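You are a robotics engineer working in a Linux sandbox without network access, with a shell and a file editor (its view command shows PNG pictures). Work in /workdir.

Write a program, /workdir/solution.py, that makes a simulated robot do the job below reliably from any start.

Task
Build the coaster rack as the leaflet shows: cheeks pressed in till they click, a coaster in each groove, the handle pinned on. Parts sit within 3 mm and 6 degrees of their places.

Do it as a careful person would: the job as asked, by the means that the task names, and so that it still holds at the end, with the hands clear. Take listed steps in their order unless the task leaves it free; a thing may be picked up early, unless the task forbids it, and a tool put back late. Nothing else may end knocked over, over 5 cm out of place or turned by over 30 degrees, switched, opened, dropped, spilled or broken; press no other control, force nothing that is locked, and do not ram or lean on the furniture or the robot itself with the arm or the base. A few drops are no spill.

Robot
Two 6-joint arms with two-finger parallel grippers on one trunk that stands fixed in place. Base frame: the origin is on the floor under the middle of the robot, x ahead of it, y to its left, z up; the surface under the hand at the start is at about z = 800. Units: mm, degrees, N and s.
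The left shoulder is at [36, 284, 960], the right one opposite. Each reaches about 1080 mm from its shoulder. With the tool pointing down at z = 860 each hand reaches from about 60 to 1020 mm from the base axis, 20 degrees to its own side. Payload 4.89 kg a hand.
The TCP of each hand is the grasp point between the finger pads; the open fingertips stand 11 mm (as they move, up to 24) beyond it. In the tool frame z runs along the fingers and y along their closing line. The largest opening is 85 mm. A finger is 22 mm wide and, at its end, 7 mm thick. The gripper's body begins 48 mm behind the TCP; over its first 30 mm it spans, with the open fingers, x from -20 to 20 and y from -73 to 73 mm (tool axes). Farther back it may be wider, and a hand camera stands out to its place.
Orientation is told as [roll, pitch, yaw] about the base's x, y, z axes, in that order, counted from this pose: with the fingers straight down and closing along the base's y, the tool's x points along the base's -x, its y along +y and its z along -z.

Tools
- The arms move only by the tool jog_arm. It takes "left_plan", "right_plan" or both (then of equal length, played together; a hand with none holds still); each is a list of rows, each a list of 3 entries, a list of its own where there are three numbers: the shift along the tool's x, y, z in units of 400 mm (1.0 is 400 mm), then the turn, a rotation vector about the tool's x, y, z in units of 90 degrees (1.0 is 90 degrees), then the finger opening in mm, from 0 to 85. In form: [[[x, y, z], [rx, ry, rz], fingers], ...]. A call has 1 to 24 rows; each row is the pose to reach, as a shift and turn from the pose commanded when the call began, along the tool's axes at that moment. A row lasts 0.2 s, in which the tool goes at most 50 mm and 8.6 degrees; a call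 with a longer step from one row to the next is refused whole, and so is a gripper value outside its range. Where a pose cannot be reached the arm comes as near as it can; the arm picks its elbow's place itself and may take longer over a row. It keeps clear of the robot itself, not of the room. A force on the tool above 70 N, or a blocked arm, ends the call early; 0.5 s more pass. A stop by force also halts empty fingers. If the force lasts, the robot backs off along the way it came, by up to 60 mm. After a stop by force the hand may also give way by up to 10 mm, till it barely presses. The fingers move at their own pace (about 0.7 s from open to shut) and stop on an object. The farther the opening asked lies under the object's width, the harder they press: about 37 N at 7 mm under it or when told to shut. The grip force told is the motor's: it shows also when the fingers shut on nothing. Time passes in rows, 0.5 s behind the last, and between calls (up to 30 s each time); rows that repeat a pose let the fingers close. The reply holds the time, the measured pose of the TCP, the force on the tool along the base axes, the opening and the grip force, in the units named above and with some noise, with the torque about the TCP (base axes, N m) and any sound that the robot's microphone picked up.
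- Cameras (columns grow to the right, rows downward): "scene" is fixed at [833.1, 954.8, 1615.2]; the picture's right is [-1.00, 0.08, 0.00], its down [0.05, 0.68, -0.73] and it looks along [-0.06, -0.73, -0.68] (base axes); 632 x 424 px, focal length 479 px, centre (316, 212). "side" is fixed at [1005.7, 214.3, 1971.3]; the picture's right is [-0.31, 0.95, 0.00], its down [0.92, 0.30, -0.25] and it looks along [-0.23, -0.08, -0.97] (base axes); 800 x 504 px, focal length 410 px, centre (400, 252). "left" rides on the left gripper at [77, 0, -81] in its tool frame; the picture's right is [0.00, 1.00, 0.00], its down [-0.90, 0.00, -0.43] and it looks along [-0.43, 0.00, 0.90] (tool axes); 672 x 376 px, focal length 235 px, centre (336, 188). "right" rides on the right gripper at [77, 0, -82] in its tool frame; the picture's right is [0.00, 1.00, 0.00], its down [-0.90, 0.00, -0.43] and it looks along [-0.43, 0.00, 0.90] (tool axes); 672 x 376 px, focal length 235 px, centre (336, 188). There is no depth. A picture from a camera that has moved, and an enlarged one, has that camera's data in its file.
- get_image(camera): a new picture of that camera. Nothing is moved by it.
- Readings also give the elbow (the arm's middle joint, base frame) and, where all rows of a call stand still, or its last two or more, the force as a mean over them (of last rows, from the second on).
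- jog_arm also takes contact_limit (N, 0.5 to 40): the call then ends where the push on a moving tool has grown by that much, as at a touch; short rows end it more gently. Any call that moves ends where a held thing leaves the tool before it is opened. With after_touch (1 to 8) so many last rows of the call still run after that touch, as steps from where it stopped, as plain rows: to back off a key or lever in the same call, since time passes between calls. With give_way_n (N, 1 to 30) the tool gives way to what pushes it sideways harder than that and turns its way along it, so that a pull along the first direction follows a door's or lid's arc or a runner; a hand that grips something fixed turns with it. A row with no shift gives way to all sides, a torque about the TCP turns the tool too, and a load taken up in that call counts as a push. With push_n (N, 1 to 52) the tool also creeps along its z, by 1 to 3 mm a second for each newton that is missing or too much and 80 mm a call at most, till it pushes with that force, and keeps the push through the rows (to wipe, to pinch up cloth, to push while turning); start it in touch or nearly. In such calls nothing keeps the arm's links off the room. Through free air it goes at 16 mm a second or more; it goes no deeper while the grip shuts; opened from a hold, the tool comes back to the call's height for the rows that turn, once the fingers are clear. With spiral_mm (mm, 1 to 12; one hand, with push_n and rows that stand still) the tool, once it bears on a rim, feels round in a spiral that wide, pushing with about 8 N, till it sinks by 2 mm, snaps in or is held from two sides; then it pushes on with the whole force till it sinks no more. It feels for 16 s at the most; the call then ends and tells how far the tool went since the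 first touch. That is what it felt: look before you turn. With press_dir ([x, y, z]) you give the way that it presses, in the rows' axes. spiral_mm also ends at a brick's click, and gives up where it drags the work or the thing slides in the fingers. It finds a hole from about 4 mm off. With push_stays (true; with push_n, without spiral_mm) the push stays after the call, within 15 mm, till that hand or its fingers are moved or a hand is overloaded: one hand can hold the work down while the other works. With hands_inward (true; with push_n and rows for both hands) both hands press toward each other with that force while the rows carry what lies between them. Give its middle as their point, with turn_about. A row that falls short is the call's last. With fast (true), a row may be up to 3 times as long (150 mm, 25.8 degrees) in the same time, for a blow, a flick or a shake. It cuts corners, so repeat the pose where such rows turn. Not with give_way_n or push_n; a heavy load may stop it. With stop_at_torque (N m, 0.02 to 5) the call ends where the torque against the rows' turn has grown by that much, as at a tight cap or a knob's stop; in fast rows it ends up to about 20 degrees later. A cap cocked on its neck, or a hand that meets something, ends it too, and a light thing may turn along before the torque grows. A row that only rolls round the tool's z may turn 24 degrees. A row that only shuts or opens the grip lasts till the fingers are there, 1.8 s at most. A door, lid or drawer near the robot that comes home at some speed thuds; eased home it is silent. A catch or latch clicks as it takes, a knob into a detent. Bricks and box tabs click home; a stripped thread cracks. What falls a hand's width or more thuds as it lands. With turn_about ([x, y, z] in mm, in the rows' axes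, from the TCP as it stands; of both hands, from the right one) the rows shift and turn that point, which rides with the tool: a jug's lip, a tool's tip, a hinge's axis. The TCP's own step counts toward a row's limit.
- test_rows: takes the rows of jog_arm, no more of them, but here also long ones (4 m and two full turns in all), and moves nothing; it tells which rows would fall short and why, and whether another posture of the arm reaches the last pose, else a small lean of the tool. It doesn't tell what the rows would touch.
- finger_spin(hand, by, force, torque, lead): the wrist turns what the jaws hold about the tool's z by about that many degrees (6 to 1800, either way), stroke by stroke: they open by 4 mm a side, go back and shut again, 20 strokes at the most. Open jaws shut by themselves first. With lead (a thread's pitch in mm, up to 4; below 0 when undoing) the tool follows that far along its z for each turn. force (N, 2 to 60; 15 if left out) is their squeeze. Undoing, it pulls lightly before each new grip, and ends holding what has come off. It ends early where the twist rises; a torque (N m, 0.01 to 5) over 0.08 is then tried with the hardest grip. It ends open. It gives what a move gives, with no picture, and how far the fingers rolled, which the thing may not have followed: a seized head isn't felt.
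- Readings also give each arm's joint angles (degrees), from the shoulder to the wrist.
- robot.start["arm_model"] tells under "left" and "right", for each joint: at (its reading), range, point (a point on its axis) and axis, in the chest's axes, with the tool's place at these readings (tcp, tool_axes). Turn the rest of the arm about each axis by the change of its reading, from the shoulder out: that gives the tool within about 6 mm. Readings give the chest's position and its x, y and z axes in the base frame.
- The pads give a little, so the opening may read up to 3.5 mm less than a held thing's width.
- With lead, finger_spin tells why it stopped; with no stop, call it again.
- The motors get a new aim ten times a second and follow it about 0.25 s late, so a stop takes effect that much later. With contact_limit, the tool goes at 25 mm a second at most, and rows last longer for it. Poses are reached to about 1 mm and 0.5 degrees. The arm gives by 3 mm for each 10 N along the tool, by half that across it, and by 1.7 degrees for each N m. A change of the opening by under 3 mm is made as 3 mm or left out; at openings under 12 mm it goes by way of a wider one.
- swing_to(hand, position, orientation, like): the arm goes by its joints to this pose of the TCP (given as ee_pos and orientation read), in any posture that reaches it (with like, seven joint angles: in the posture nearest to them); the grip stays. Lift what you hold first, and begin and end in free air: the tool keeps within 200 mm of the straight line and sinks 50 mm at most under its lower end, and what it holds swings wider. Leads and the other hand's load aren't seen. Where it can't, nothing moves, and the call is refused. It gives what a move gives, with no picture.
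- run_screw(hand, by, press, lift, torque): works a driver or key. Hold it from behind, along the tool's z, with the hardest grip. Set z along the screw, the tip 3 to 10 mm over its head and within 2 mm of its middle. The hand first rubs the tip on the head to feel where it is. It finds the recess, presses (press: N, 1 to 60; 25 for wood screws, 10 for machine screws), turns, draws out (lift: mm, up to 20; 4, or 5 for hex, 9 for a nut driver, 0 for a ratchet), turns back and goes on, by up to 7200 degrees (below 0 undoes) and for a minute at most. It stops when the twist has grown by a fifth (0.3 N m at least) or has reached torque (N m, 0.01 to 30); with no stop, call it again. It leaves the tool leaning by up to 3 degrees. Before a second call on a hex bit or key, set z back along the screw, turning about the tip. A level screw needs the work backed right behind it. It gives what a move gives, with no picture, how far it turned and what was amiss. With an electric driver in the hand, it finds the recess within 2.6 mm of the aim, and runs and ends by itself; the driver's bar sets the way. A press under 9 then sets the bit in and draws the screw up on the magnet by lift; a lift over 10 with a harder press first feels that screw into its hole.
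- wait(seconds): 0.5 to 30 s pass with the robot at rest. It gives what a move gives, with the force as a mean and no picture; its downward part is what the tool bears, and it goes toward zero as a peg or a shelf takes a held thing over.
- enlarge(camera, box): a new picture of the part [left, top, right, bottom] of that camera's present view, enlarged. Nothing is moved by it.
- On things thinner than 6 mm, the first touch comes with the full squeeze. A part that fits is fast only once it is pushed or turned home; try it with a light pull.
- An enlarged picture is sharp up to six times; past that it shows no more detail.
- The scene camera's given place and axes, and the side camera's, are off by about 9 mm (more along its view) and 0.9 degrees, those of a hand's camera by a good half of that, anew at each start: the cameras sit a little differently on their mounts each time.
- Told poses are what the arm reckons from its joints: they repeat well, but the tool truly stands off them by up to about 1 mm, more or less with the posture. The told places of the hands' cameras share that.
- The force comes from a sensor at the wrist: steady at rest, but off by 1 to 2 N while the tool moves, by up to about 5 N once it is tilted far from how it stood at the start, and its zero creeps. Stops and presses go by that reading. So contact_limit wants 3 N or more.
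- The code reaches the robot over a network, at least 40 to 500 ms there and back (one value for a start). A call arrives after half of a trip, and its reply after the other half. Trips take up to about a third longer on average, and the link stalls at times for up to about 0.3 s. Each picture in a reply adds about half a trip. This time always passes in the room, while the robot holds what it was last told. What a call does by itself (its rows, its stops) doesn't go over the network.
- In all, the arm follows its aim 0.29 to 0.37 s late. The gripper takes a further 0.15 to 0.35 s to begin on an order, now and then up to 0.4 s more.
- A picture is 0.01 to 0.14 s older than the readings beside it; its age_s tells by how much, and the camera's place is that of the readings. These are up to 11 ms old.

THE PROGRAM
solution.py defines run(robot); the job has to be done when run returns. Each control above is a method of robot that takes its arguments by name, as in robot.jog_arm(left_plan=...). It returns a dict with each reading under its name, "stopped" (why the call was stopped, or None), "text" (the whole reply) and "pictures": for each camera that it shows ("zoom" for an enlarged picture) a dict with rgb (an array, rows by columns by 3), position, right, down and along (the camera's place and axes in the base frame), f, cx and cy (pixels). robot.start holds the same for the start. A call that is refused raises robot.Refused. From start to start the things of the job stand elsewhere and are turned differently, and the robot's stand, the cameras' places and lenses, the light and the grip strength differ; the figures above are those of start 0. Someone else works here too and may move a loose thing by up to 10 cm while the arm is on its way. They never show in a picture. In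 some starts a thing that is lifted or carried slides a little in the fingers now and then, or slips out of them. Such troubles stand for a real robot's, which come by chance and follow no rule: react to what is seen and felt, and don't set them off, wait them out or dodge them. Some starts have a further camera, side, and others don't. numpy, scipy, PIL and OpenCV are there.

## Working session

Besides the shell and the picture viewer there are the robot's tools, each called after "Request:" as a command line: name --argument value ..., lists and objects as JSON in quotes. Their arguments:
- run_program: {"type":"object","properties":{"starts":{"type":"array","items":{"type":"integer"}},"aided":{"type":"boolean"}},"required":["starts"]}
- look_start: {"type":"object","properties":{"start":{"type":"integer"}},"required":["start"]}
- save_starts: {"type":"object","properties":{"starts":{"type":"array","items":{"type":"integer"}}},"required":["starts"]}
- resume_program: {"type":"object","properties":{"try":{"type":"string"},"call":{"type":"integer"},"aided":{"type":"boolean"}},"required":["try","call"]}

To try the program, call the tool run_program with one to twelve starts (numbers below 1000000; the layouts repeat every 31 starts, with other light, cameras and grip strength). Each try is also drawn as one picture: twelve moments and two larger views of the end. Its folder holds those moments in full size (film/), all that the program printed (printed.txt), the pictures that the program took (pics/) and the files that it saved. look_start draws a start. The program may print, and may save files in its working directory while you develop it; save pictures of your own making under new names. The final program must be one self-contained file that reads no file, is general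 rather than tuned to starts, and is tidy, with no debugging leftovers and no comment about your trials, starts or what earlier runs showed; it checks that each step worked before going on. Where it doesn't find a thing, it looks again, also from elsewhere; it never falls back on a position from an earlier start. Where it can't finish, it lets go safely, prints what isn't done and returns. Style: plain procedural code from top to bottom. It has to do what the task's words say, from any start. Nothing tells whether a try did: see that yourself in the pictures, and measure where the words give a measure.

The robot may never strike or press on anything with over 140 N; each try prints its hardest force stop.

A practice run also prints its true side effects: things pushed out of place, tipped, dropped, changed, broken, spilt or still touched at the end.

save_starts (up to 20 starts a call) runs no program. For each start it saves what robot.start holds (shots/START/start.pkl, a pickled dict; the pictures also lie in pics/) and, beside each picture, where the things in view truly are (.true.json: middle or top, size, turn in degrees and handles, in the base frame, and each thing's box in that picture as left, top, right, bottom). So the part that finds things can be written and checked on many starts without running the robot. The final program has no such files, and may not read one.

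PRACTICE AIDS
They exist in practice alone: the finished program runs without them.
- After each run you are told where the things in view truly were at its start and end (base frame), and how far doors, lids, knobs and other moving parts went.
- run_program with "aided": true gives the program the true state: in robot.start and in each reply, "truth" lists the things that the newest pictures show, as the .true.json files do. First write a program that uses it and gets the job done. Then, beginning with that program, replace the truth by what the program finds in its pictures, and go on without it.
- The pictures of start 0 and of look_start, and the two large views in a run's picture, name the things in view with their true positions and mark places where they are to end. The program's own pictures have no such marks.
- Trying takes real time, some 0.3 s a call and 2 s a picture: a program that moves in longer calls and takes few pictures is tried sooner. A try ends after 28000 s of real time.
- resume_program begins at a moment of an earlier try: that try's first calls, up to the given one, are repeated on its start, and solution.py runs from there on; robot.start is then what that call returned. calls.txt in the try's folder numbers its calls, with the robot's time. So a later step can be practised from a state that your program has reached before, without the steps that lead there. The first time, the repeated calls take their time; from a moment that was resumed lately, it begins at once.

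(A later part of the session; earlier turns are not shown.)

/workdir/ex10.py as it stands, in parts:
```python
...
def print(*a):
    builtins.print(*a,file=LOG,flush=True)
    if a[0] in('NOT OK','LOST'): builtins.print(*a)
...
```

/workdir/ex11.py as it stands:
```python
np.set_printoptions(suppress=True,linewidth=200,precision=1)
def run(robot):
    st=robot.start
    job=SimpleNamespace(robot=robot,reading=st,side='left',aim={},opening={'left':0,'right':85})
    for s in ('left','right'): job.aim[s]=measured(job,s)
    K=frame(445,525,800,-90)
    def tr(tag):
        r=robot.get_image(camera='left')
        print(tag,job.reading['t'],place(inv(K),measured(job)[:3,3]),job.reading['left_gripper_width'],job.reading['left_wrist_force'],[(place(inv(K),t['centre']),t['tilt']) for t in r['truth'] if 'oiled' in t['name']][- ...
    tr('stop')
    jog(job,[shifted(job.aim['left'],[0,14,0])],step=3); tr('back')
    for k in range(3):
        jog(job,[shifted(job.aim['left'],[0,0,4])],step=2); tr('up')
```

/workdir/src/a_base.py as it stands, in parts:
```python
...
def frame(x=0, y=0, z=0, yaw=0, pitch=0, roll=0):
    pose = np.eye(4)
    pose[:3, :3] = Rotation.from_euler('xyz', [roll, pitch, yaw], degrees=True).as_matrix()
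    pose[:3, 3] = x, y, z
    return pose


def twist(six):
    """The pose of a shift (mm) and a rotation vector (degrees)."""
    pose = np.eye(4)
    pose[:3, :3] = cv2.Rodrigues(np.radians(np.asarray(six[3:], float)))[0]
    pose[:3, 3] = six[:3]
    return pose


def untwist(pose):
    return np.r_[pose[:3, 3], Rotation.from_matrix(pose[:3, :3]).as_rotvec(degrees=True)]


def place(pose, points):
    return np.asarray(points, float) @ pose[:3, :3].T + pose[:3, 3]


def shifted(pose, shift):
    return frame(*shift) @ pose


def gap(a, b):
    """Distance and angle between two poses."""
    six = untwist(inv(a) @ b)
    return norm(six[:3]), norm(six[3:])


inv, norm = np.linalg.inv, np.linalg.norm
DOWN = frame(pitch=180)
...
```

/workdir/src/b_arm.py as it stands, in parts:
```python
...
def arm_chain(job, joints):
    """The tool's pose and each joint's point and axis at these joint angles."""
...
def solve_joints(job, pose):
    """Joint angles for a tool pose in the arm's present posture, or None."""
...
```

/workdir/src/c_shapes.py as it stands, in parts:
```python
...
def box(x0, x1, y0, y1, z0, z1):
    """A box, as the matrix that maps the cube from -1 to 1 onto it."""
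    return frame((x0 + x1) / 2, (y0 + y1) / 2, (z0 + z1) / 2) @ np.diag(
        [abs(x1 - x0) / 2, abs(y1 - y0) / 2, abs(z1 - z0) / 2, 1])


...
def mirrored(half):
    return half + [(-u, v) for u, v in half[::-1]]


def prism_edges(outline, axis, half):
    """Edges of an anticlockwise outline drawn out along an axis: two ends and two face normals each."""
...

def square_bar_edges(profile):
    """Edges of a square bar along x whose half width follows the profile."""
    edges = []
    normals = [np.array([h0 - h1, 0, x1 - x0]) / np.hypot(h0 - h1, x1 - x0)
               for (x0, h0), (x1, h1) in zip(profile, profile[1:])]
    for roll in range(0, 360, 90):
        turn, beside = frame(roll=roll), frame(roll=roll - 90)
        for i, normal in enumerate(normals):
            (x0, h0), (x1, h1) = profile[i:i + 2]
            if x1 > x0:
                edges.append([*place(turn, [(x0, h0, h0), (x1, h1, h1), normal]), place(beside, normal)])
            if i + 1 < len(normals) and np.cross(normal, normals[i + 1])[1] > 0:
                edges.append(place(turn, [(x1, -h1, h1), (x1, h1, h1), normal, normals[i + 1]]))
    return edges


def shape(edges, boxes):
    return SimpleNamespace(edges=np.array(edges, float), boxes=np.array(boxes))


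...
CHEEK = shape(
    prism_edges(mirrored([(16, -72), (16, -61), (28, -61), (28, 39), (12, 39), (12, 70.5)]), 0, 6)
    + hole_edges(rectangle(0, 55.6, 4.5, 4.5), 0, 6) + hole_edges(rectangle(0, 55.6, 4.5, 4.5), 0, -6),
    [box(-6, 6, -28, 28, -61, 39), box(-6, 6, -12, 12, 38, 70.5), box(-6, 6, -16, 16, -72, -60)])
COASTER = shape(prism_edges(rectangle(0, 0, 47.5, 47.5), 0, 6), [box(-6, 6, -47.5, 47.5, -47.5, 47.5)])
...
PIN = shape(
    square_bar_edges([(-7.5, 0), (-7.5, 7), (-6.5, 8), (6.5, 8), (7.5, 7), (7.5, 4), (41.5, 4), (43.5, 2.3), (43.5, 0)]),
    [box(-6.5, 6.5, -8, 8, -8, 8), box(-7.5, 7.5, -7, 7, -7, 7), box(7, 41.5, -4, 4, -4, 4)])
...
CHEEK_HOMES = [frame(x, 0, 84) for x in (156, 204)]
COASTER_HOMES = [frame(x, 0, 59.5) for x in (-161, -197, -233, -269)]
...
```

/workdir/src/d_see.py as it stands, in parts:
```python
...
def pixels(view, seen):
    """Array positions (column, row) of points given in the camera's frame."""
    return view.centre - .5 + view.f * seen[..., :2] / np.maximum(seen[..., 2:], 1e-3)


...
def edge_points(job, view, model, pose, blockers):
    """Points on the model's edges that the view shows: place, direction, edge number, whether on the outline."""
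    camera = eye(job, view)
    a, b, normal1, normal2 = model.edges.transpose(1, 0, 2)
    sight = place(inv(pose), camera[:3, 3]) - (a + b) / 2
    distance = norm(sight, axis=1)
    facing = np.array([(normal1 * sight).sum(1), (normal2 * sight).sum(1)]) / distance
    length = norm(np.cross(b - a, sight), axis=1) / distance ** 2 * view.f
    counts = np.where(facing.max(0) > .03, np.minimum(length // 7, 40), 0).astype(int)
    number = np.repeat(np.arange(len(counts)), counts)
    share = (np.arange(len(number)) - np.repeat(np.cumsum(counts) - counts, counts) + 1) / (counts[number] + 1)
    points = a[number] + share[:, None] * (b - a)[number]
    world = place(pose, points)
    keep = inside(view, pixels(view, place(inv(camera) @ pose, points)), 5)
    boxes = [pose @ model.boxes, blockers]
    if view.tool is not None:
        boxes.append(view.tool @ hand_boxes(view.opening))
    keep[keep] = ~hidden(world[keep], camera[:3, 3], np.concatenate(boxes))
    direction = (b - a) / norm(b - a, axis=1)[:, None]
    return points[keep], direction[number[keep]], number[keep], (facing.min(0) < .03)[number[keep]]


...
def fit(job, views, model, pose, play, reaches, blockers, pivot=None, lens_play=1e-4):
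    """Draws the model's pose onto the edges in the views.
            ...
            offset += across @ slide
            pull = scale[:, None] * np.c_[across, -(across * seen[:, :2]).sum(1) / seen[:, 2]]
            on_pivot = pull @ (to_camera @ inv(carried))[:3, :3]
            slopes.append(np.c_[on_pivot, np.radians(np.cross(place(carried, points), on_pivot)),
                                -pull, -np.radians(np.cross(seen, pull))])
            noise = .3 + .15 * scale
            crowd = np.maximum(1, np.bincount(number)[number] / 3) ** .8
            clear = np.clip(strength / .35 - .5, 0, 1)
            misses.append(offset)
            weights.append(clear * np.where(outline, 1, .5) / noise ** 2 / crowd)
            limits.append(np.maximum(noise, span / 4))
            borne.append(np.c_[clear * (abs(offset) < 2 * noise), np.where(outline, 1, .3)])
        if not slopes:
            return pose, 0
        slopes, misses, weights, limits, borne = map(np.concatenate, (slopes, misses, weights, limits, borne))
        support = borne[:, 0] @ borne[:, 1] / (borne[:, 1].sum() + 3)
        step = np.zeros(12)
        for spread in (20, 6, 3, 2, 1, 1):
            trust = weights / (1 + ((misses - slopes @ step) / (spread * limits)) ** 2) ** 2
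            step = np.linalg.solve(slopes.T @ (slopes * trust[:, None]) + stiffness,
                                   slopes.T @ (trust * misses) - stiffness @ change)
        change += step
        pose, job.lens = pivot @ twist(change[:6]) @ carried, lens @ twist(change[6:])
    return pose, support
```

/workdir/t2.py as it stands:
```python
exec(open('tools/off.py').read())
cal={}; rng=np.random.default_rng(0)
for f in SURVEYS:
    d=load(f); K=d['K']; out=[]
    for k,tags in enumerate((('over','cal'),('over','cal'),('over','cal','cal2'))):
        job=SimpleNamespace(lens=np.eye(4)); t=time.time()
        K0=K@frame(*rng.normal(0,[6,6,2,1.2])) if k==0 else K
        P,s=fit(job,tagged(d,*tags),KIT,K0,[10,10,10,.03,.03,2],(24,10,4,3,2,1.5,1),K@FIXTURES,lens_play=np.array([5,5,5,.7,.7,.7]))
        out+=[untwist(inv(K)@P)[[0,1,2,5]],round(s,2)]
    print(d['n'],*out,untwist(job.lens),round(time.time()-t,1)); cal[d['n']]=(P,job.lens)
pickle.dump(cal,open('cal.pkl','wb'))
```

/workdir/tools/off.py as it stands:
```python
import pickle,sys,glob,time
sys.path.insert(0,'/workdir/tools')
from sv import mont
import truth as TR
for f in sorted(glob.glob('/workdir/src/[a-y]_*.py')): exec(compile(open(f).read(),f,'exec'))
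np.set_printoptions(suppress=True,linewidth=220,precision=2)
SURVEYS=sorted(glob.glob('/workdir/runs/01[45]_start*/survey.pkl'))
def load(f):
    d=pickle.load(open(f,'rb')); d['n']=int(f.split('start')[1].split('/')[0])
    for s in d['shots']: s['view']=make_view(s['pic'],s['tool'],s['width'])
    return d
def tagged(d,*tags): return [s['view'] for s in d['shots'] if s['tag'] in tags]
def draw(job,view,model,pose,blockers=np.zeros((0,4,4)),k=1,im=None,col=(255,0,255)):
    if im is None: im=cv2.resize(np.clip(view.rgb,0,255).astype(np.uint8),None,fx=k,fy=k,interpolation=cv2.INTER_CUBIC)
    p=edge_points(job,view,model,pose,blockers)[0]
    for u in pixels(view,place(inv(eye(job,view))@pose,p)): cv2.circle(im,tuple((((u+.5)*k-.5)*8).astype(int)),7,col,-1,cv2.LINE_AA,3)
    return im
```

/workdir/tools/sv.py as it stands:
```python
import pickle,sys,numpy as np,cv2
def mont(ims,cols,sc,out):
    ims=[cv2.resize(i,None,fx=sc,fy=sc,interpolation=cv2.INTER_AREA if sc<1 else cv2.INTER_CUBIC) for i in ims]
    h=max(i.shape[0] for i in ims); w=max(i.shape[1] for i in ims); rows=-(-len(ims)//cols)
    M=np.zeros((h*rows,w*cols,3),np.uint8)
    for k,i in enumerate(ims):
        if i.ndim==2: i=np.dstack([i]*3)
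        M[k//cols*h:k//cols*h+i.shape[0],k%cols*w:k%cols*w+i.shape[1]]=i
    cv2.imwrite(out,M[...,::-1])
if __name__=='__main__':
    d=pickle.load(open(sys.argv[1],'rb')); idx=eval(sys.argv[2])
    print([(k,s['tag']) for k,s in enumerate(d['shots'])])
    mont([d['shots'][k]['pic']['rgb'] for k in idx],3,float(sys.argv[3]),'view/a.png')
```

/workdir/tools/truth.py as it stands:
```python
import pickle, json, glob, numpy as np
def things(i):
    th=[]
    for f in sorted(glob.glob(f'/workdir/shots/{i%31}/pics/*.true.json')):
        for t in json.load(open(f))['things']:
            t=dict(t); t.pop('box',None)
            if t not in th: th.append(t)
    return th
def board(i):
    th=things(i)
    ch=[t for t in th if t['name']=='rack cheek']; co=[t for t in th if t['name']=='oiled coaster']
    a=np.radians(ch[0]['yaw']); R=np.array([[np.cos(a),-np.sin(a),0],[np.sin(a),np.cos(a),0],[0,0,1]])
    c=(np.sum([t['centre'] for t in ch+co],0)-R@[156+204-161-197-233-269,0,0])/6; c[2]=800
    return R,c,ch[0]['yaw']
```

```bash
cd /workdir && cat > t5.py <<'E'
exec(open('tools/off.py').read())
for i in (0,3):
    st=pickle.load(open(f'shots/{i}/start.pkl','rb')); R,c,yaw=TR.board(i); K=frame(*c,yaw)
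    job=SimpleNamespace(reading=st,side='left',arm=st['arm_model']['left'],chest=frame(*st['chest position']))
    if i==0: print({k:v for k,v in job.arm.items()})
    T=K@frame(-233,-31,85,0,0,12)@frame(0,0,24,90)@DOWN
    q=solve_joints(job,T); print(q); print(place(inv(K),arm_chain(job,q)[1]).round())
E
python3 t5.py; cat ex10.py | sed -n '/def run/,$p' | tail -32; grep -h -i "stop\|left the" runs/017_start55/log.txt | cut -c1-200 | head
```

```text
{'at': [9.88, 9.34, 0.0, 81.07, 90.43, 90.01, 9.89], 'range': [[-170.0, 170.0], [-95.0, 112.0], [0.0, 0.0], [2.0, 164.0], [-66.0, 273.0], [-170.0, 170.0], [-175.0, 175.0]], 'point': [[60.0, 420.0, 0.0], [36.3, 284.0, 0.0], [36.3, 284.0, 0.0], [126.8, 401.3, 419.4], [513.0, 334.0, 416.6], [491.2, 208.9, 416.6], [589.7, 191.7, 316.6]], 'axis': [[0.0, 0.0, -1.0], [0.1717, 0.9852, 0.0], [0.0, 0.0, 0.0], [0.1717, 0.9852, 0.0], [-0.1717, -0.9852, 0.0], [0.9852, -0.1717, 0.0004], [-0.0004, -0.0001, 1.0]], 'slides': [False, False, False, False, False, False, False], 'tcp': [589.8, 191.7, 174.6], 'tool_axes': [[-1.0, 0.0, -0.0004], [0.0, 1.0, 0.0001], [0.0004, 0.0001, -1.0]]}
[  5.74  42.04   0.    69.95 121.34  82.44 -38.63]
[[ 136. -749.  160.]
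 [ 243. -662.  160.]
 [ 243. -662.  160.]
 [ -39. -525.  476.]
 [-269. -243.  329.]
 [-171. -163.  329.]
 [-233.  -66.  247.]]
[-66.64 -12.84   0.   140.14 132.12  79.   -66.17]
[[   5. -335.  160.]
 [  60. -208.  160.]
 [  60. -208.  160.]
 [  94. -366.  574.]
 [-192. -242.  337.]
 [-142. -126.  337.]
 [-233.  -66.  247.]]
        return R@frame(-77+dist*.122,0,81-dist*.993)
    def over(x):
        for lean,d in ((0,365),(-8,365),(-16,365),(-24,365)):
            T=vp([x,-10,10],90,lean,d)
            if solve_joints(job,T) is not None and solve_joints(job,T)[3]>14: return T
        print('no view'); return T
    a=lifted(job.aim['right'],1180)
    jog(job,[a,frame(160,-230,1180)@DOWN],side='right')
    jog(job,[lifted(job.aim['left'],1130)])
    G=lambda x,y,z: K@frame(x,y,z,90)@DOWN
    def log(tag): print(tag,job.reading['t'],place(inv(K),measured(job)[:3,3]),job.reading['left_gripper_width'],job.reading['left_grip_force'],job.heard,(job.reading['stopped'] or '')[:120])
    for x0,x1 in ((156,-79),(204,79)):
        travel(G(x0,0,200),1030,opening=26); shot('cheek hover',[x0,0,110],1.5)
        jog(job,[G(x0,0,143)],step=25); set_fingers(job,0); log('grip')
        ok=jog(job,[G(x0,0,165),G(x1,-28,165)],free=True,step=10,contact_limit=6); log('above'); shot('cheek held'); shot('cheek held2',[x1,-45,70],2)
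        if not ok or job.reading['left_gripper_width']<5: tr('LOST'); break
        jog(job,[G(x1,-28,146)],step=3,contact_limit=5); log('touch')
        jog(job,[G(x1,-28,139)],step=1); log('press')
        jog(job,[G(x1,-28,149)]); set_fingers(job,26); jog(job,[G(x1,-28,200)],free=True)
    else:
      for x0,x1,dy,tilt in ((-161,15,0,0),(-197,-15,0,0),(-233,45,32,-20),(-269,-45,32,-20)):
        if x0==-269: break
        C=lambda x,y,z: K@frame(x,y+dy,107-33+z,0,0,tilt)@frame(0,0,24,90)@DOWN
        travel(C(x0,0,60),1030,opening=22)
        jog(job,[C(x0,0,0)],step=20); set_fingers(job,0); log('grip')
        ok=jog(job,[C(x0,0,21)],step=8,hold=0) and jog(job,[C(-125,56,21),C(x1,56,21),C(x1,-28,21)],free=True,step=10,contact_limit=6); log('above'); shot('coaster held'); tr('now',['oiled'])
        if not ok or job.reading['left_gripper_width']<5: print('LOST',job.reading['stopped']); break
        jog(job,[C(x1,-28,2)],step=3,contact_limit=5); log('touch')
        set_fingers(job,17); jog(job,[C(x1,-28,110)],free=True)
    shot('end')
    job.reading=dict(job.reading,truth=job.truth); tr('end')
    pickle.dump(dict(K=K,start=st,shots=out),open('survey.pkl','wb'))grep: runs/017_start55/log.txt: No such file or directory
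```

```bash
cd /workdir && grep -l test_rows *.py; grep -h -A3 "test_rows" ex11.py | head -20; ls runs/017_start55 runs/016_start55; grep -h -i "row" runs/*/printed.txt | cut -c1-330 | sort | uniq -c | sort -rn | head -12
```

```text
ex2.py
runs/016_start55:
calls.txt
film
film.png
log.txt
pics
printed.txt
solution.py
survey.pkl

runs/017_start55:
calls.txt
film
film.png
pics
printed.txt
solution.py
      1 {'stopped': None, 'text': 'left hand would fall short: row 3 (row 3: joint 2 at its end (1 is at the shoulder); short by 178.0 mm and 25.0 degrees; no clear posture reaches the last pose from here)', 'left hand would fall short': 'row 3 (row 3: joint 2 at its end (1 is at the shoulder); short by 178.0 mm and 25.0 degrees; no cle
      1 touch 98.5 [ 45.3 -63.6 113.4] 12.1 24.1  stopped in row 10 (left hand): the force on the tool changed by as much as was asked; the commanded pose now lies on the
      1 touch 92.5 at [ 14.57 -63.92 112.6 ] cmd [ 14.57 -63.92 112.6 ] F [-0.35  0.21  0.3 ] T [-0.03, -0.02, -0.01] w 12.0 36.9 {'stopped': "stopped in row 5 (left hand): the force on the tool changed by as much as was asked; the commanded pose now lies on the row's line, as far along as the tool got", 'stopped in row 5 (left hand)': 
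      1 touch 91.8 at [ 14.64 -64.42 112.9 ] cmd [ 14.64 -64.42 112.9 ] F [0.21 0.78 1.3 ] w 12.0 {'stopped': "stopped in row 5 (left hand): the force on the tool changed by as much as was asked; the commanded pose now lies on the row's line, as far along as the tool got", 'stops so far': '2, the hardest at 70 N', 'stopped in row 5 (lef
      1 touch 91.6 at [ 45.33 -64.42 113.9 ] cmd [ 45.02 -64.03 113.9 ] F [0.42 0.99 1.2 ] w 12.0 {'stopped': 'stopped in row 6 (left hand): '}
      1 touch 90.7 [ 45.  -63.4 113.5] 12.0 20.6  stopped in row 9 (left hand): the force on the tool changed by as much as was asked; the commanded pose now lies on the 
      1 touch 87.8 [ 44.2 -63.7 113.8] 12.0 29.7  stopped in row 9 (left hand): the force on the tool changed by as much as was asked; the commanded pose now lies on the 
      1 touch 71.3 [ 78.8 -28.1 158.6] 12.1 23.3  stopped in row 6 (left hand): the force on the tool changed by as much as was asked; the commanded pose now lies on the 
      1 touch 71.2 at [ 45.11 -63.78 113.3 ] cmd [ 45.11 -63.78 113.3 ] F [-0.07  0.92  1.1 ] w 12.0 {'stopped': "stopped in row 5 (left hand): the force on the tool changed by as much as was asked; the commanded pose now lies on the row's line, as far along as the tool got", 'stops so far': '2, the hardest at 70 N', 'stopped in row 5 (
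      1 touch 68.4 at [ 45.18 -64.28 100.8 ] cmd [ 45.18 -64.28 100.8 ] F [ 0.21 -0.21  0.9 ] T [-0.02, -0.1, 0.01] w 12.0 36.7 {'stopped': "stopped in row 5 (left hand): the force on the tool changed by as much as was asked; the commanded pose now lies on the row's line, as far along as the tool got", 'stopped in row 5 (left hand)': "t
      1 touch 65.3 [ 78.7 -28.  159.1] 12.0 21.2  stopped in row 5 (left hand): the force on the tool changed by as much as was asked; the commanded pose now lies on the 
      1 touch 63.0 [ 78.4 -27.3 150.5] 12.0 28.7  stopped in row 9 (left hand): the force on the tool changed by as much as was asked; the commanded pose now lies on the 
```

```bash
cd /workdir && cat > t5.py <<'E'
exec(open('tools/off.py').read())
cal=pickle.load(open('cal.pkl','rb')); ims=[]
for f in [SURVEYS[i] for i in (0,4)]:
    d=load(f); job=SimpleNamespace(); K,job.lens=cal[d['n']]; K=d['K']
    for tag,k,model,grip in (('cheek held',1,CHEEK,inv(frame(156,0,143,90)@DOWN)@CHEEK_HOMES[0]),('coaster held',2,COASTER,inv(frame(-161,-31,85,0,0,12)@frame(0,0,24,90)@DOWN)@COASTER_HOMES[0])):
        for v in (tagged(d,tag)[k],tagged(d,tag+'2')[k]):
            ims.append(draw(job,v,model,v.tool@grip)[:,170:500])
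mont(ims,4,1.1,'view/a.png')
E
python3 t5.py
```

```text
(no output)
```

View /workdir/view/a.png

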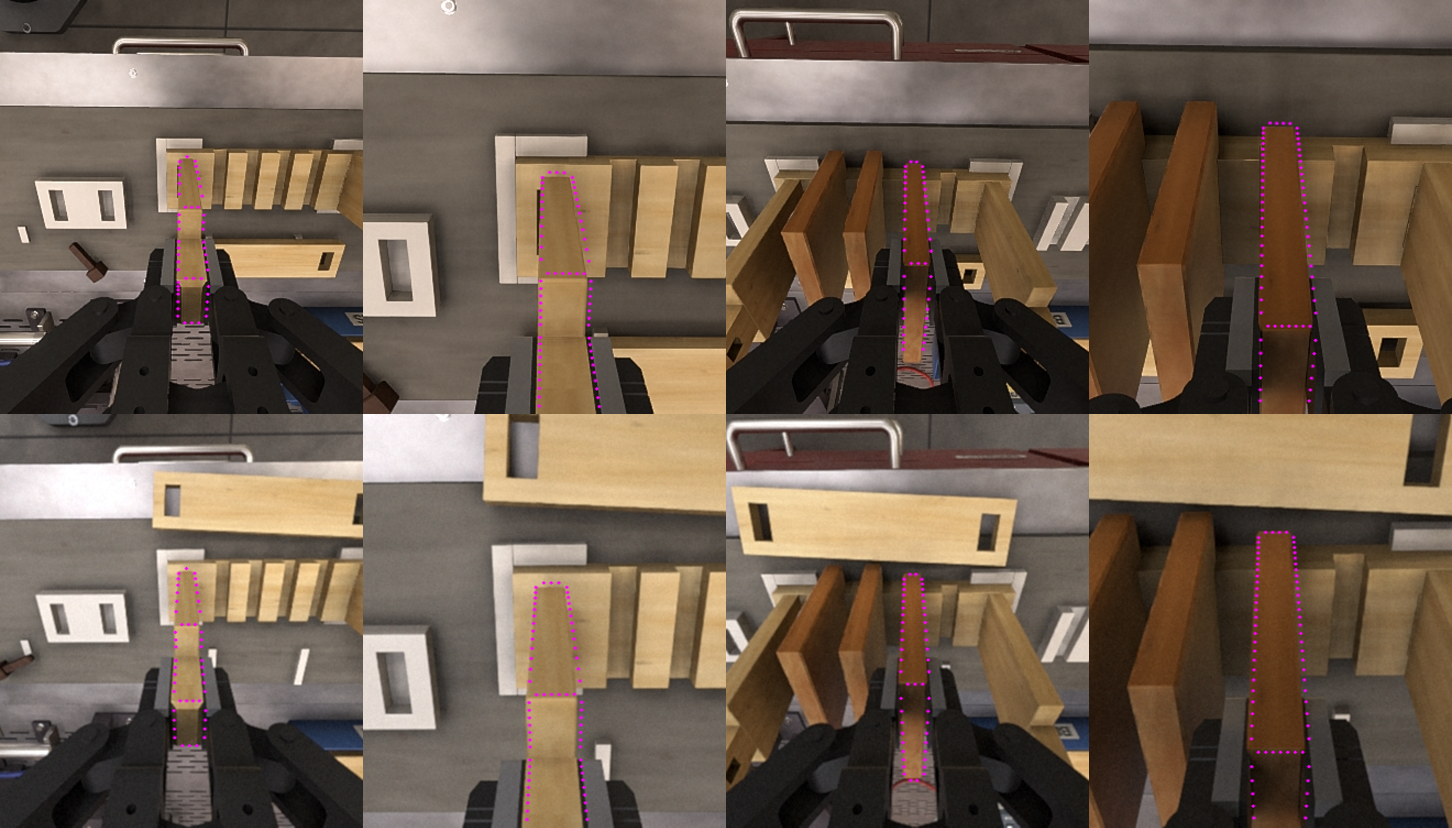

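```bash
cd /workdir && python3 - <<'E'
s=open('src/d_see.py').read()
s=s.replace('''            misses.append(offset)
            weights.append(clear * np.where(outline, 1, .5) / noise ** 2 / crowd)
            limits.append(np.maximum(noise, span / 4))
            borne.append(np.c_[clear * (abs(offset) < 2 * noise), np.where(outline, 1, .3)])
''','''            worth = np.where(outline, 1, .5) / crowd
            misses.append(offset)
            weights.append(clear * worth / noise ** 2)
            limits.append(np.maximum(noise, span / 4))
            borne.append(np.c_[clear * np.exp(-(offset / noise / 2) ** 2), worth])
''')
s=s.replace("(borne[:, 1].sum() + 3)","(borne[:, 1].sum() + 1)")
s+='''

def best_fit(job, views, model, starts, play, reaches, blockers, pivot=None, lens_play=1e-4, enough=1):
    """Fits from each start in turn, till one is good enough, and keeps the best."""
    lens, results = job.lens, []
    for start in starts:
        job.lens = lens
        pose, support = fit(job, views, model, start, play, reaches, blockers, pivot, lens_play)
        results.append((pose, support, job.lens))
        if support >= enough:
            break
    pose, support, job.lens = max(results, key=lambda result: result[1])
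    return pose, support
'''
open('src/d_see.py','w').write(s)
E
cat > t5.py <<'E'
exec(open('tools/off.py').read())
cal=pickle.load(open('cal.pkl','rb')); rng=np.random.default_rng(0)
for f in SURVEYS:
    d=load(f); job=SimpleNamespace(); K,job.lens=cal[d['n']]; K=d['K']; out=[]
    for tag,k,model,grip in (('cheek held',0,CHEEK,inv(frame(156,0,143,90)@DOWN)@CHEEK_HOMES[0]),('coaster held',2,COASTER,inv(frame(-161,-31,85,0,0,12)@frame(0,0,24,90)@DOWN)@COASTER_HOMES[0])):
        if len(tagged(d,tag))<=k: continue
        vs=[tagged(d,tag)[k]]; T=vs[0].tool; pv=T@frame(z=10)
        P,s=fit(job,vs,model,T@grip,[4,1,4,.5,4,.3],(4,3,2,1.5,1),np.zeros((0,4,4)),pv)
        e=untwist(inv(K)@P@inv(T@grip)@K@frame(*(inv(K)@T@grip)[:3,3])); e[:3]-=(inv(K)@T@grip)[:3,3]
        P0=pv@twist([rng.normal(0,3),0,-rng.uniform(5,22),0,rng.normal(0,6),0])@inv(pv)@P; t=time.time()
        starts=[shifted(pv@frame(pitch=a)@inv(pv)@P0,[0,0,-dz]) for dz in (0,6,12,18,25) for a in (0,-5,5,-11,11)]
        P2,s2=best_fit(job,vs,model,starts,[6,1,6,.5,6,.3],(5,4,3,2,1.5,1),np.zeros((0,4,4)),pv)
        out+=[e[[0,1,2,3]].round(1),round(s,2),np.round(gap(P,P2),1),round(s2,2),round(time.time()-t,1),'|']
    print(d['n'],*out)
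E
python3 t5.py
```

```text
32 [ 0.9  1.3 -0.6  0.2] 0.9 [0. 0.] 0.9 0.2 | [ 0.9  1.8 -0.5 -0.3] 0.74 [8.6 2.2] 0.73 0.2 |
34 [-1.2 -0.6  1.   0.3] 0.85 [0.2 0.1] 0.85 0.3 | [-0.8 -0.4  0.4  0. ] 0.86 [0. 0.] 0.86 0.2 |
36 [-0.2  0.1 -0.3  0.4] 0.83 [0.2 0.1] 0.83 0.3 | [-0.1 -0.1  0.4 -0.1] 0.67 [0. 0.] 0.67 0.2 |
31 [ 0.7 -3.   1.4 -3.2] 0.69 [0.1 0.1] 0.69 0.3 |
33 [ 0.4 -1.6  0.8 -3.1] 0.71 [2.9 0.7] 0.7 0.3 | [ 0.8  0.  -1.  -0.5] 0.81 [1.8 0.5] 0.75 0.2 |
35 [ 0.3 -2.1 -0.9 -2. ] 0.75 [2.2 2.4] 0.85 0.3 | [ 0.2 -0.6 -0.1 -0.3] 0.75 [3.8 6.6] 0.77 0.2 |
39 [ 1.1 -1.5 -0.9 -2.5] 0.81 [2.4 2.7] 0.84 0.3 | [ 1.6  1.2 -0.5  0.1] 0.68 [1.8 0.5] 0.67 0.2 |
42 [0.4 0.2 2.3 0.9] 0.81 [0.2 0.1] 0.81 0.3 | [ 0.4  1.   0.  -0.3] 0.8 [1.6 0.5] 0.81 0.2 |
44 [ 0.1 -3.3  0.1 -2.1] 0.67 [2.  1.8] 0.68 0.3 | [ 1.3  0.4 -1.6 -0.2] 0.48 [18.4  4.3] 0.6 0.2 |
46 [ 1.6 -2.1  0.3 -2.3] 0.74 [0. 0.] 0.74 0.3 |
49 [-0.6 -1.7  2.4  0.6] 0.69 [2.4 0.1] 0.79 0.3 | [-0.2 -0.9 -0.6 -0.4] 0.75 [0.  0.1] 0.76 0.3 |
51 [-0.6 -1.  -1.1 -2.3] 0.79 [1.2 1.5] 0.75 0.3 | [-0.5  0.8  0.5  0.2] 0.8 [1.2 0.3] 0.82 0.2 |
52 [-0.3 -0.4 -0.9 -2.2] 0.76 [0.  0.1] 0.76 0.3 | [-0.2  2.   0.1 -0.4] 0.82 [0.1 0. ] 0.83 0.3 |
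55 [-1.3 -0.7  1.7  0.7] 0.75 [10.1  5.3] 0.68 0.3 |
61 [-0.3 -1.2  0.5  0. ] 0.87 [2.  2.1] 0.8 0.3 | [-0.2 -0.9 -0.4 -0.2] 0.76 [0.1 0.1] 0.76 0.2 |
```

```bash
cd /workdir && cat > t6.py <<'E'
exec(open('tools/off.py').read())
cal=pickle.load(open('cal.pkl','rb')); ims=[]
for f in [SURVEYS[i] for i in (1,8)]:
    d=load(f); job=SimpleNamespace(); K,job.lens=cal[d['n']]
    for v,c in ((tagged(d,'cheek hover')[0],[156,0,145]),(tagged(d,'cheek hover')[0],[204,0,145]),(tagged(d,'cheek held')[0],None)):
        P=K@CHEEK_HOMES[0] if c is not None else v.tool@inv(frame(156,0,143,90)@DOWN)@CHEEK_HOMES[0]
        if c is not None: P=K@frame(c[0],0,84)
        u=pixels(v,place(inv(eye(job,v))@P,[0,0,55])); k=4
        im=draw(job,v,CHEEK,P,k=k); x,y=(u*k).astype(int)
        ims.append(im[max(0,y-260):y+260,max(0,x-220):x+220])
mont(ims,3,1,'view/a.png')
E
python3 t6.py
```

```text
(no output)
```

View /workdir/view/a.png

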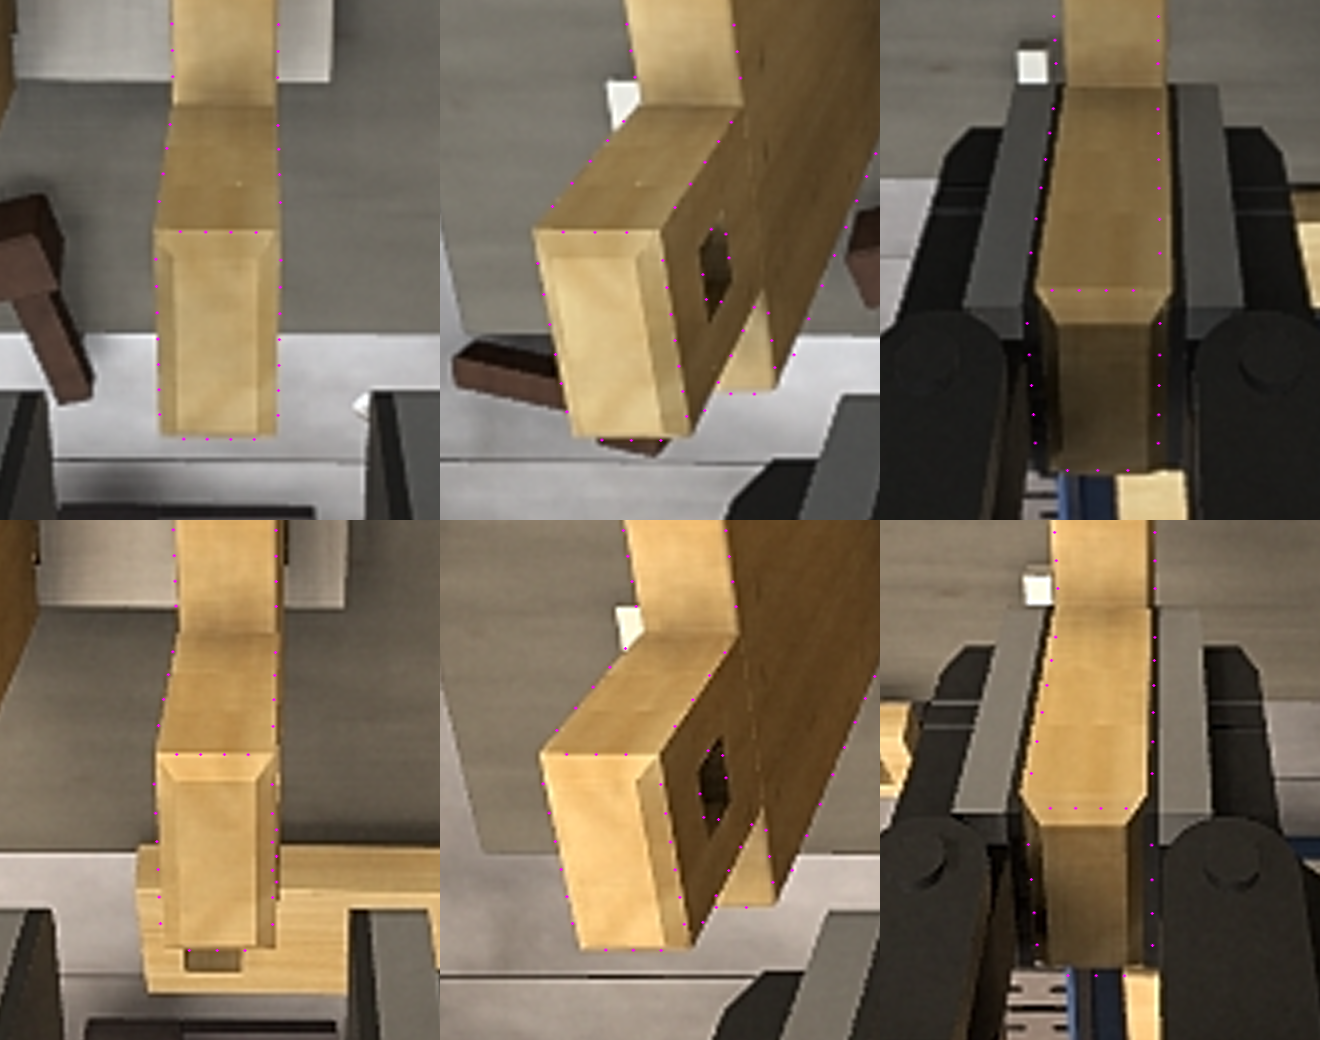

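```bash
cd /workdir && python3 - <<'E'
s=open('src/c_shapes.py').read()
old=s[s.index('def square_bar_edges'):s.index('def shape(')]
new='''def bar_edges(profile, axis):
    """Edges of a bar along an axis whose oblong section follows a profile of (place, half width, half depth)."""
    profile = np.array([(profile[0][0], 0, 0), *profile, (profile[-1][0], 0, 0)], float)
    steps, edges = np.diff(profile, axis=0), []
    faces = []
    for side in (1, 2):
        normals = np.zeros_like(steps)
        normals[:, 0], normals[:, side] = -steps[:, side], steps[:, 0] + 1e-9
        faces.append(normals / norm(normals, axis=1)[:, None])
        for i in range(1, len(steps)):
            before, after = faces[-1][i - 1:i + 1]
            if before[0] * after[side] - before[side] * after[0] < -.1:
                flip = [1, 1, -1] if side == 1 else [1, -1, 1]
                edges += [np.array([profile[i], profile[i] * flip, before, after]) * [1, s, s] for s in (1, -1)]
    for i, signs in itertools.product(range(len(steps)), itertools.product((1, -1), repeat=2)):
        if faces[0][i] @ faces[1][i] < .9:
            edges.append(np.array([profile[i], profile[i + 1], faces[0][i], faces[1][i]]) * [1, *signs])
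    return list(np.roll(edges, axis, axis=2))


'''
s=s.replace(old,new)
s=s.replace('''    prism_edges(mirrored([(16, -72), (16, -61), (28, -61), (28, 39), (12, 39), (12, 70.5)]), 0, 6)
''','''    bar_edges([(-72, 6, 16), (-61, 6, 16), (-61, 6, 28), (39, 6, 28), (39, 6, 12), (70, 6, 12), (72, 4, 10)], 2)
''').replace("box(-6, 6, -12, 12, 38, 70.5), box(-6, 6, -16, 16, -72, -60)])","box(-6, 6, -12, 12, 38, 70), box(-4, 4, -10, 10, 69, 72),\n     box(-6, 6, -16, 16, -72, -60)])")
s=s.replace("square_bar_edges([(-7.5, 0), (-7.5, 7), (-6.5, 8), (6.5, 8), (7.5, 7), (7.5, 4), (41.5, 4), (43.5, 2.3), (43.5, 0)]),","bar_edges([(-7.5, 7, 7), (-6.5, 8, 8), (6.5, 8, 8), (7.5, 7, 7), (7.5, 4, 4), (41.5, 4, 4), (43.5, 2.3, 2.3)], 0),")
open('src/c_shapes.py','w').write(s)
E
python3 -c "
exec(open('tools/off.py').read())
print(len(CHEEK.edges),len(PIN.edges))
for e in CHEEK.edges[:36:2]: print(e.ravel())
"; python3 t2.py | cut -c1-200 | head -0; python3 t5.py
```

```text
48 44
[  6.  16. -72.   6. -16. -72.   0.   0.  -1.   1.   0.  -0.]
[  6.    12.    70.     6.   -12.    70.     1.     0.    -0.     0.71   0.     0.71]
[  4.    10.    72.     4.   -10.    72.     0.71   0.     0.71   0.     0.     1.  ]
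[  6.  16. -72.  -6.  16. -72.   0.   0.  -1.   0.   1.  -0.]
[  6.  28. -61.  -6.  28. -61.   0.   0.  -1.   0.   1.  -0.]
[ 6. 28. 39. -6. 28. 39.  0.  1. -0.  0.  0.  1.]
[ 6.   12.   70.   -6.   12.   70.    0.    1.   -0.    0.    0.71  0.71]
[ 4.   10.   72.   -4.   10.   72.    0.    0.71  0.71  0.    0.    1.  ]
[  6.  16. -72.   6.  16. -61.   1.   0.  -0.   0.   1.  -0.]
[ -6.  16. -72.  -6.  16. -61.  -1.   0.  -0.  -0.   1.  -0.]
[  6.  16. -61.   6.  28. -61.   1.   0.  -0.   0.   0.  -1.]
[ -6.  16. -61.  -6.  28. -61.  -1.   0.  -0.  -0.   0.  -1.]
[  6.  28. -61.   6.  28.  39.   1.   0.  -0.   0.   1.  -0.]
[ -6.  28. -61.  -6.  28.  39.  -1.   0.  -0.  -0.   1.  -0.]
[ 6. 28. 39.  6. 12. 39.  1.  0. -0.  0.  0.  1.]
[-6. 28. 39. -6. 12. 39. -1.  0. -0. -0.  0.  1.]
[ 6. 12. 39.  6. 12. 70.  1.  0. -0.  0.  1. -0.]
[-6. 12. 39. -6. 12. 70. -1.  0. -0. -0.  1. -0.]
32 [ 0.9 -1.4 -0.1 -1.9] 0.84 [2.6 2. ] 0.89 0.3 | [ 0.9  1.9 -0.8 -0.4] 0.73 [8.4 2.2] 0.72 0.3 |
34 [-1.2 -0.5  0.9  0.2] 0.88 [0.1 0. ] 0.88 0.4 | [-0.8 -0.4  0.4  0. ] 0.86 [0. 0.] 0.86 0.2 |
36 [-0.2  0.1 -0.3  0.2] 0.82 [0.2 0.1] 0.82 0.4 | [-0.1 -0.1  0.4 -0.1] 0.68 [0. 0.] 0.68 0.3 |
31 [ 1.  -2.7 -0.9 -2.9] 0.69 [6.2 6.3] 0.77 0.4 |
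33 [ 0.3 -1.8  0.9 -3. ] 0.69 [1.9 0.8] 0.71 0.3 | [ 0.8  0.  -1.  -0.5] 0.81 [1.8 0.5] 0.75 0.3 |
35 [ 0.4 -1.9 -0.8 -1.4] 0.78 [1.9 1.8] 0.84 0.4 | [ 0.2 -0.7 -0.1 -0.3] 0.75 [3.8 6.6] 0.79 0.3 |
39 [ 1.1 -1.6 -0.7 -2.4] 0.79 [2.3 2.6] 0.85 0.4 | [ 1.5  1.2 -0.5  0.1] 0.68 [1.8 0.5] 0.67 0.3 |
42 [0.4 0.2 2.2 0.8] 0.83 [0.2 0.1] 0.83 0.3 | [ 0.4  1.   0.  -0.4] 0.8 [1.6 0.5] 0.81 0.3 |
44 [ 0.7 -3.2 -0.3 -2.1] 0.69 [6.1 6.2] 0.68 0.3 | [ 1.3  0.4 -1.7 -0.2] 0.48 [18.4  4.3] 0.6 0.3 |
46 [ 1.6 -2.3  0.6 -2.2] 0.75 [0.1 0.1] 0.75 0.4 |
49 [-0.5 -1.2  0.9  0.6] 0.78 [0.2 0.1] 0.78 0.4 | [-0.2 -0.9 -0.6 -0.4] 0.74 [0.1 0.1] 0.76 0.2 |
51 [-0.5 -0.9 -0.1 -0.9] 0.76 [1.8 2.5] 0.74 0.3 | [-0.5  0.8  0.5  0.2] 0.8 [1.2 0.3] 0.82 0.3 |
52 [-0.3 -0.7 -0.3 -1.6] 0.79 [2.  1.2] 0.69 0.3 | [-0.2  1.9  0.  -0.4] 0.82 [5.9 1.7] 0.83 0.3 |
55 [-1.3 -0.4  0.6  0.6] 0.78 [3.9 3.8] 0.65 0.4 |
61 [-0.3 -1.2  0.4  0. ] 0.86 [0.1 0.1] 0.86 0.4 | [-0.2 -0.9 -0.5 -0.1] 0.76 [0.  0.1] 0.76 0.3 |
```

```bash
cd /workdir && cat > t6.py <<'E'
exec(open('tools/off.py').read())
cal=pickle.load(open('cal.pkl','rb')); ims=[]
for f in [SURVEYS[i] for i in (4,6,8)]:
    d=load(f); job=SimpleNamespace(); K,job.lens=cal[d['n']]
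    v=tagged(d,'cheek held')[0]; P=v.tool@inv(frame(156,0,143,90)@DOWN)@CHEEK_HOMES[0]
    Q,s=fit(job,[v],CHEEK,P,[4,1,4,.5,4,.3],(4,3,2,1.5,1),np.zeros((0,4,4)),v.tool@frame(z=10))
    for X in (P,Q):
        im=draw(job,v,CHEEK,X,k=5); ims.append(im[130*5:310*5,315*5:360*5])
mont(ims,6,1,'view/a.png')
E
python3 t6.py
```

```text
(no output)
```

View /workdir/view/a.png

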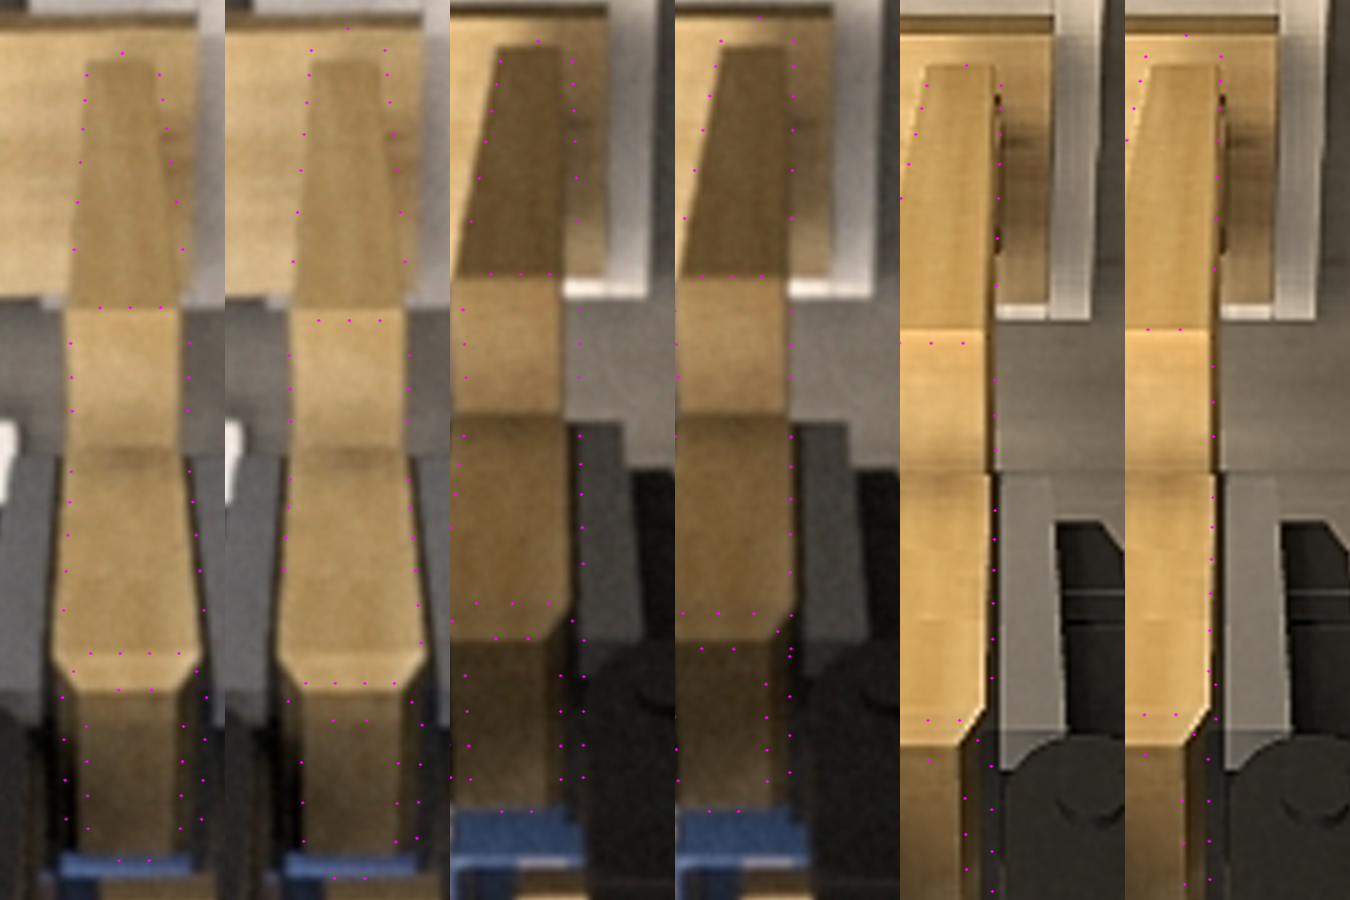

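```bash
cd /workdir && python3 - <<'E'
s=open('src/c_shapes.py').read()
s=s.replace("            if before[0] * after[side] - before[side] * after[0] < -.1:\n","            if before @ after < .99:\n")
open('src/c_shapes.py','w').write(s)
s=open('src/d_see.py').read()
s=s.replace("np.minimum(length // 7, 40)","np.minimum(np.maximum(length // 7, np.minimum(length // 3.5, 3)), 30)")
open('src/d_see.py','w').write(s)
E
cat > t5.py <<'E'
exec(open('tools/off.py').read())
cal=pickle.load(open('cal.pkl','rb')); rng=np.random.default_rng(0)
for f in SURVEYS:
    d=load(f); job=SimpleNamespace(); K,job.lens=cal[d['n']]; K=d['K']; out=[]
    for tag,k,model,grip in (('cheek held',0,CHEEK,inv(frame(156,0,143,90)@DOWN)@CHEEK_HOMES[0]),('coaster held',2,COASTER,inv(frame(-161,-31,85,0,0,12)@frame(0,0,24,90)@DOWN)@COASTER_HOMES[0])):
        if len(tagged(d,tag))<=k: continue
        vs=[tagged(d,tag)[k],tagged(d,tag+'2')[k]]; T=vs[0].tool; pv=T@frame(z=10)
        P,s=fit(job,vs,model,T@grip,[1,1,1,.4,.5,.3],(2,1.5,1,1),np.zeros((0,4,4)),pv)
        def err(P):
            e=untwist(inv(K)@P@inv(T@grip)@K@frame(*(inv(K)@T@grip)[:3,3])); e[:3]-=(inv(K)@T@grip)[:3,3]; return e[[1,2,3]].round(1)
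        P0=pv@twist([rng.normal(0,2),0,-rng.uniform(5,22),0,rng.normal(0,4),0])@inv(pv)@P; t=time.time()
        starts=[shifted(pv@frame(dx,pitch=a)@inv(pv)@P0,[0,0,-dz]) for dz in range(0,28,4) for a in range(-10,11,2) for dx in (-3,0,3)]
        P2,s2=best_fit(job,vs,model,starts,[4,1,4,.4,3,.3],(2.5,2,1.5,1),np.zeros((0,4,4)),pv)
        out+=[err(P),round(s,2),err(P2),round(s2,2),round(time.time()-t,1),'|']
    print(d['n'],*out)
E
python3 t5.py
```

```text
32 [ 1.1 -0.2  0.2] 0.89 [ 1.2 -0.3  0.2] 0.89 4.6 | [1.1 0.4 0. ] 0.78 [ 2.1 -1.3 -0.5] 0.79 3.7 |
34 [-0.4  0.6  0. ] 0.87 [-0.5  0.8  0. ] 0.88 4.3 | [-0.4  0.3  0. ] 0.85 [-0.5  0.4  0.1] 0.87 3.4 |
36 [ 0.  -0.2  0.2] 0.86 [ 0.  -0.2  0.2] 0.87 4.1 | [-0.1  0.3  0.1] 0.75 [-0.7  1.4  0.4] 0.75 3.5 |
31 [-0.  -0.6 -0. ] 0.75 [ 0.  -0.8 -0.1] 0.75 4.2 |
33 [ 0.8 -0.   0.5] 0.84 [ 1.  -0.5  0.4] 0.84 4.1 | [ 0.1 -1.1 -0.3] 0.83 [ 0.1 -1.1 -0.3] 0.85 3.4 |
35 [-0.1 -0.8  0.2] 0.85 [-0.  -0.9  0.2] 0.85 3.9 | [-0.4 -0.2 -0.3] 0.8 [-0.   3.9 -7.2] 0.78 3.6 |
39 [ 0.5 -0.3  0.1] 0.86 [ 0.6 -0.4  0.1] 0.86 4.2 | [0.7 0.2 0.2] 0.65 [ 2.1 -2.1 -0.4] 0.79 3.4 |
42 [0.6 1.  0.3] 0.84 [0.3 1.7 0.5] 0.87 4.3 | [ 0.7  0.4 -0.1] 0.78 [ 4.1 -4.8 -2. ] 0.8 3.6 |
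44 [-0.8 -0.3  0.3] 0.76 [-0.8 -0.2  0.4] 0.78 4.3 | [-0.3 -0.6  0. ] 0.44 [-9.2 -1.6  6.2] 0.63 2.6 |
46 [0.2 0.6 0.1] 0.82 [0.2 0.6 0.1] 0.83 3.6 |
49 [-0.9 -0.3  0.1] 0.85 [-0.9 -0.2  0.2] 0.85 3.9 | [-1.1 -0.5 -0.4] 0.73 [-1.1 -0.4 -0.4] 0.79 3.7 |
51 [ 0.9 -0.5  0.2] 0.88 [ 1.  -0.7  0.1] 0.88 4.4 | [ 1.1 -0.3 -0.2] 0.78 [ 0.7 -1.1  1.6] 0.81 3.9 |
52 [ 1.4 -0.3  0.3] 0.85 [ 1.6 -0.5  0.2] 0.85 4.3 | [ 1.9 -0.1 -0.1] 0.8 [ 2.  -0.2 -0.1] 0.82 3.8 |
55 [-0.1 -0.4  0.3] 0.84 [-0.1 -0.3  0.3] 0.83 4.7 |
61 [-1.   0.2 -0. ] 0.89 [-1.1  0.3  0. ] 0.89 4.5 | [-1.4  0.4  0. ] 0.81 [-1.5  0.5  0.1] 0.82 3.7 |
```

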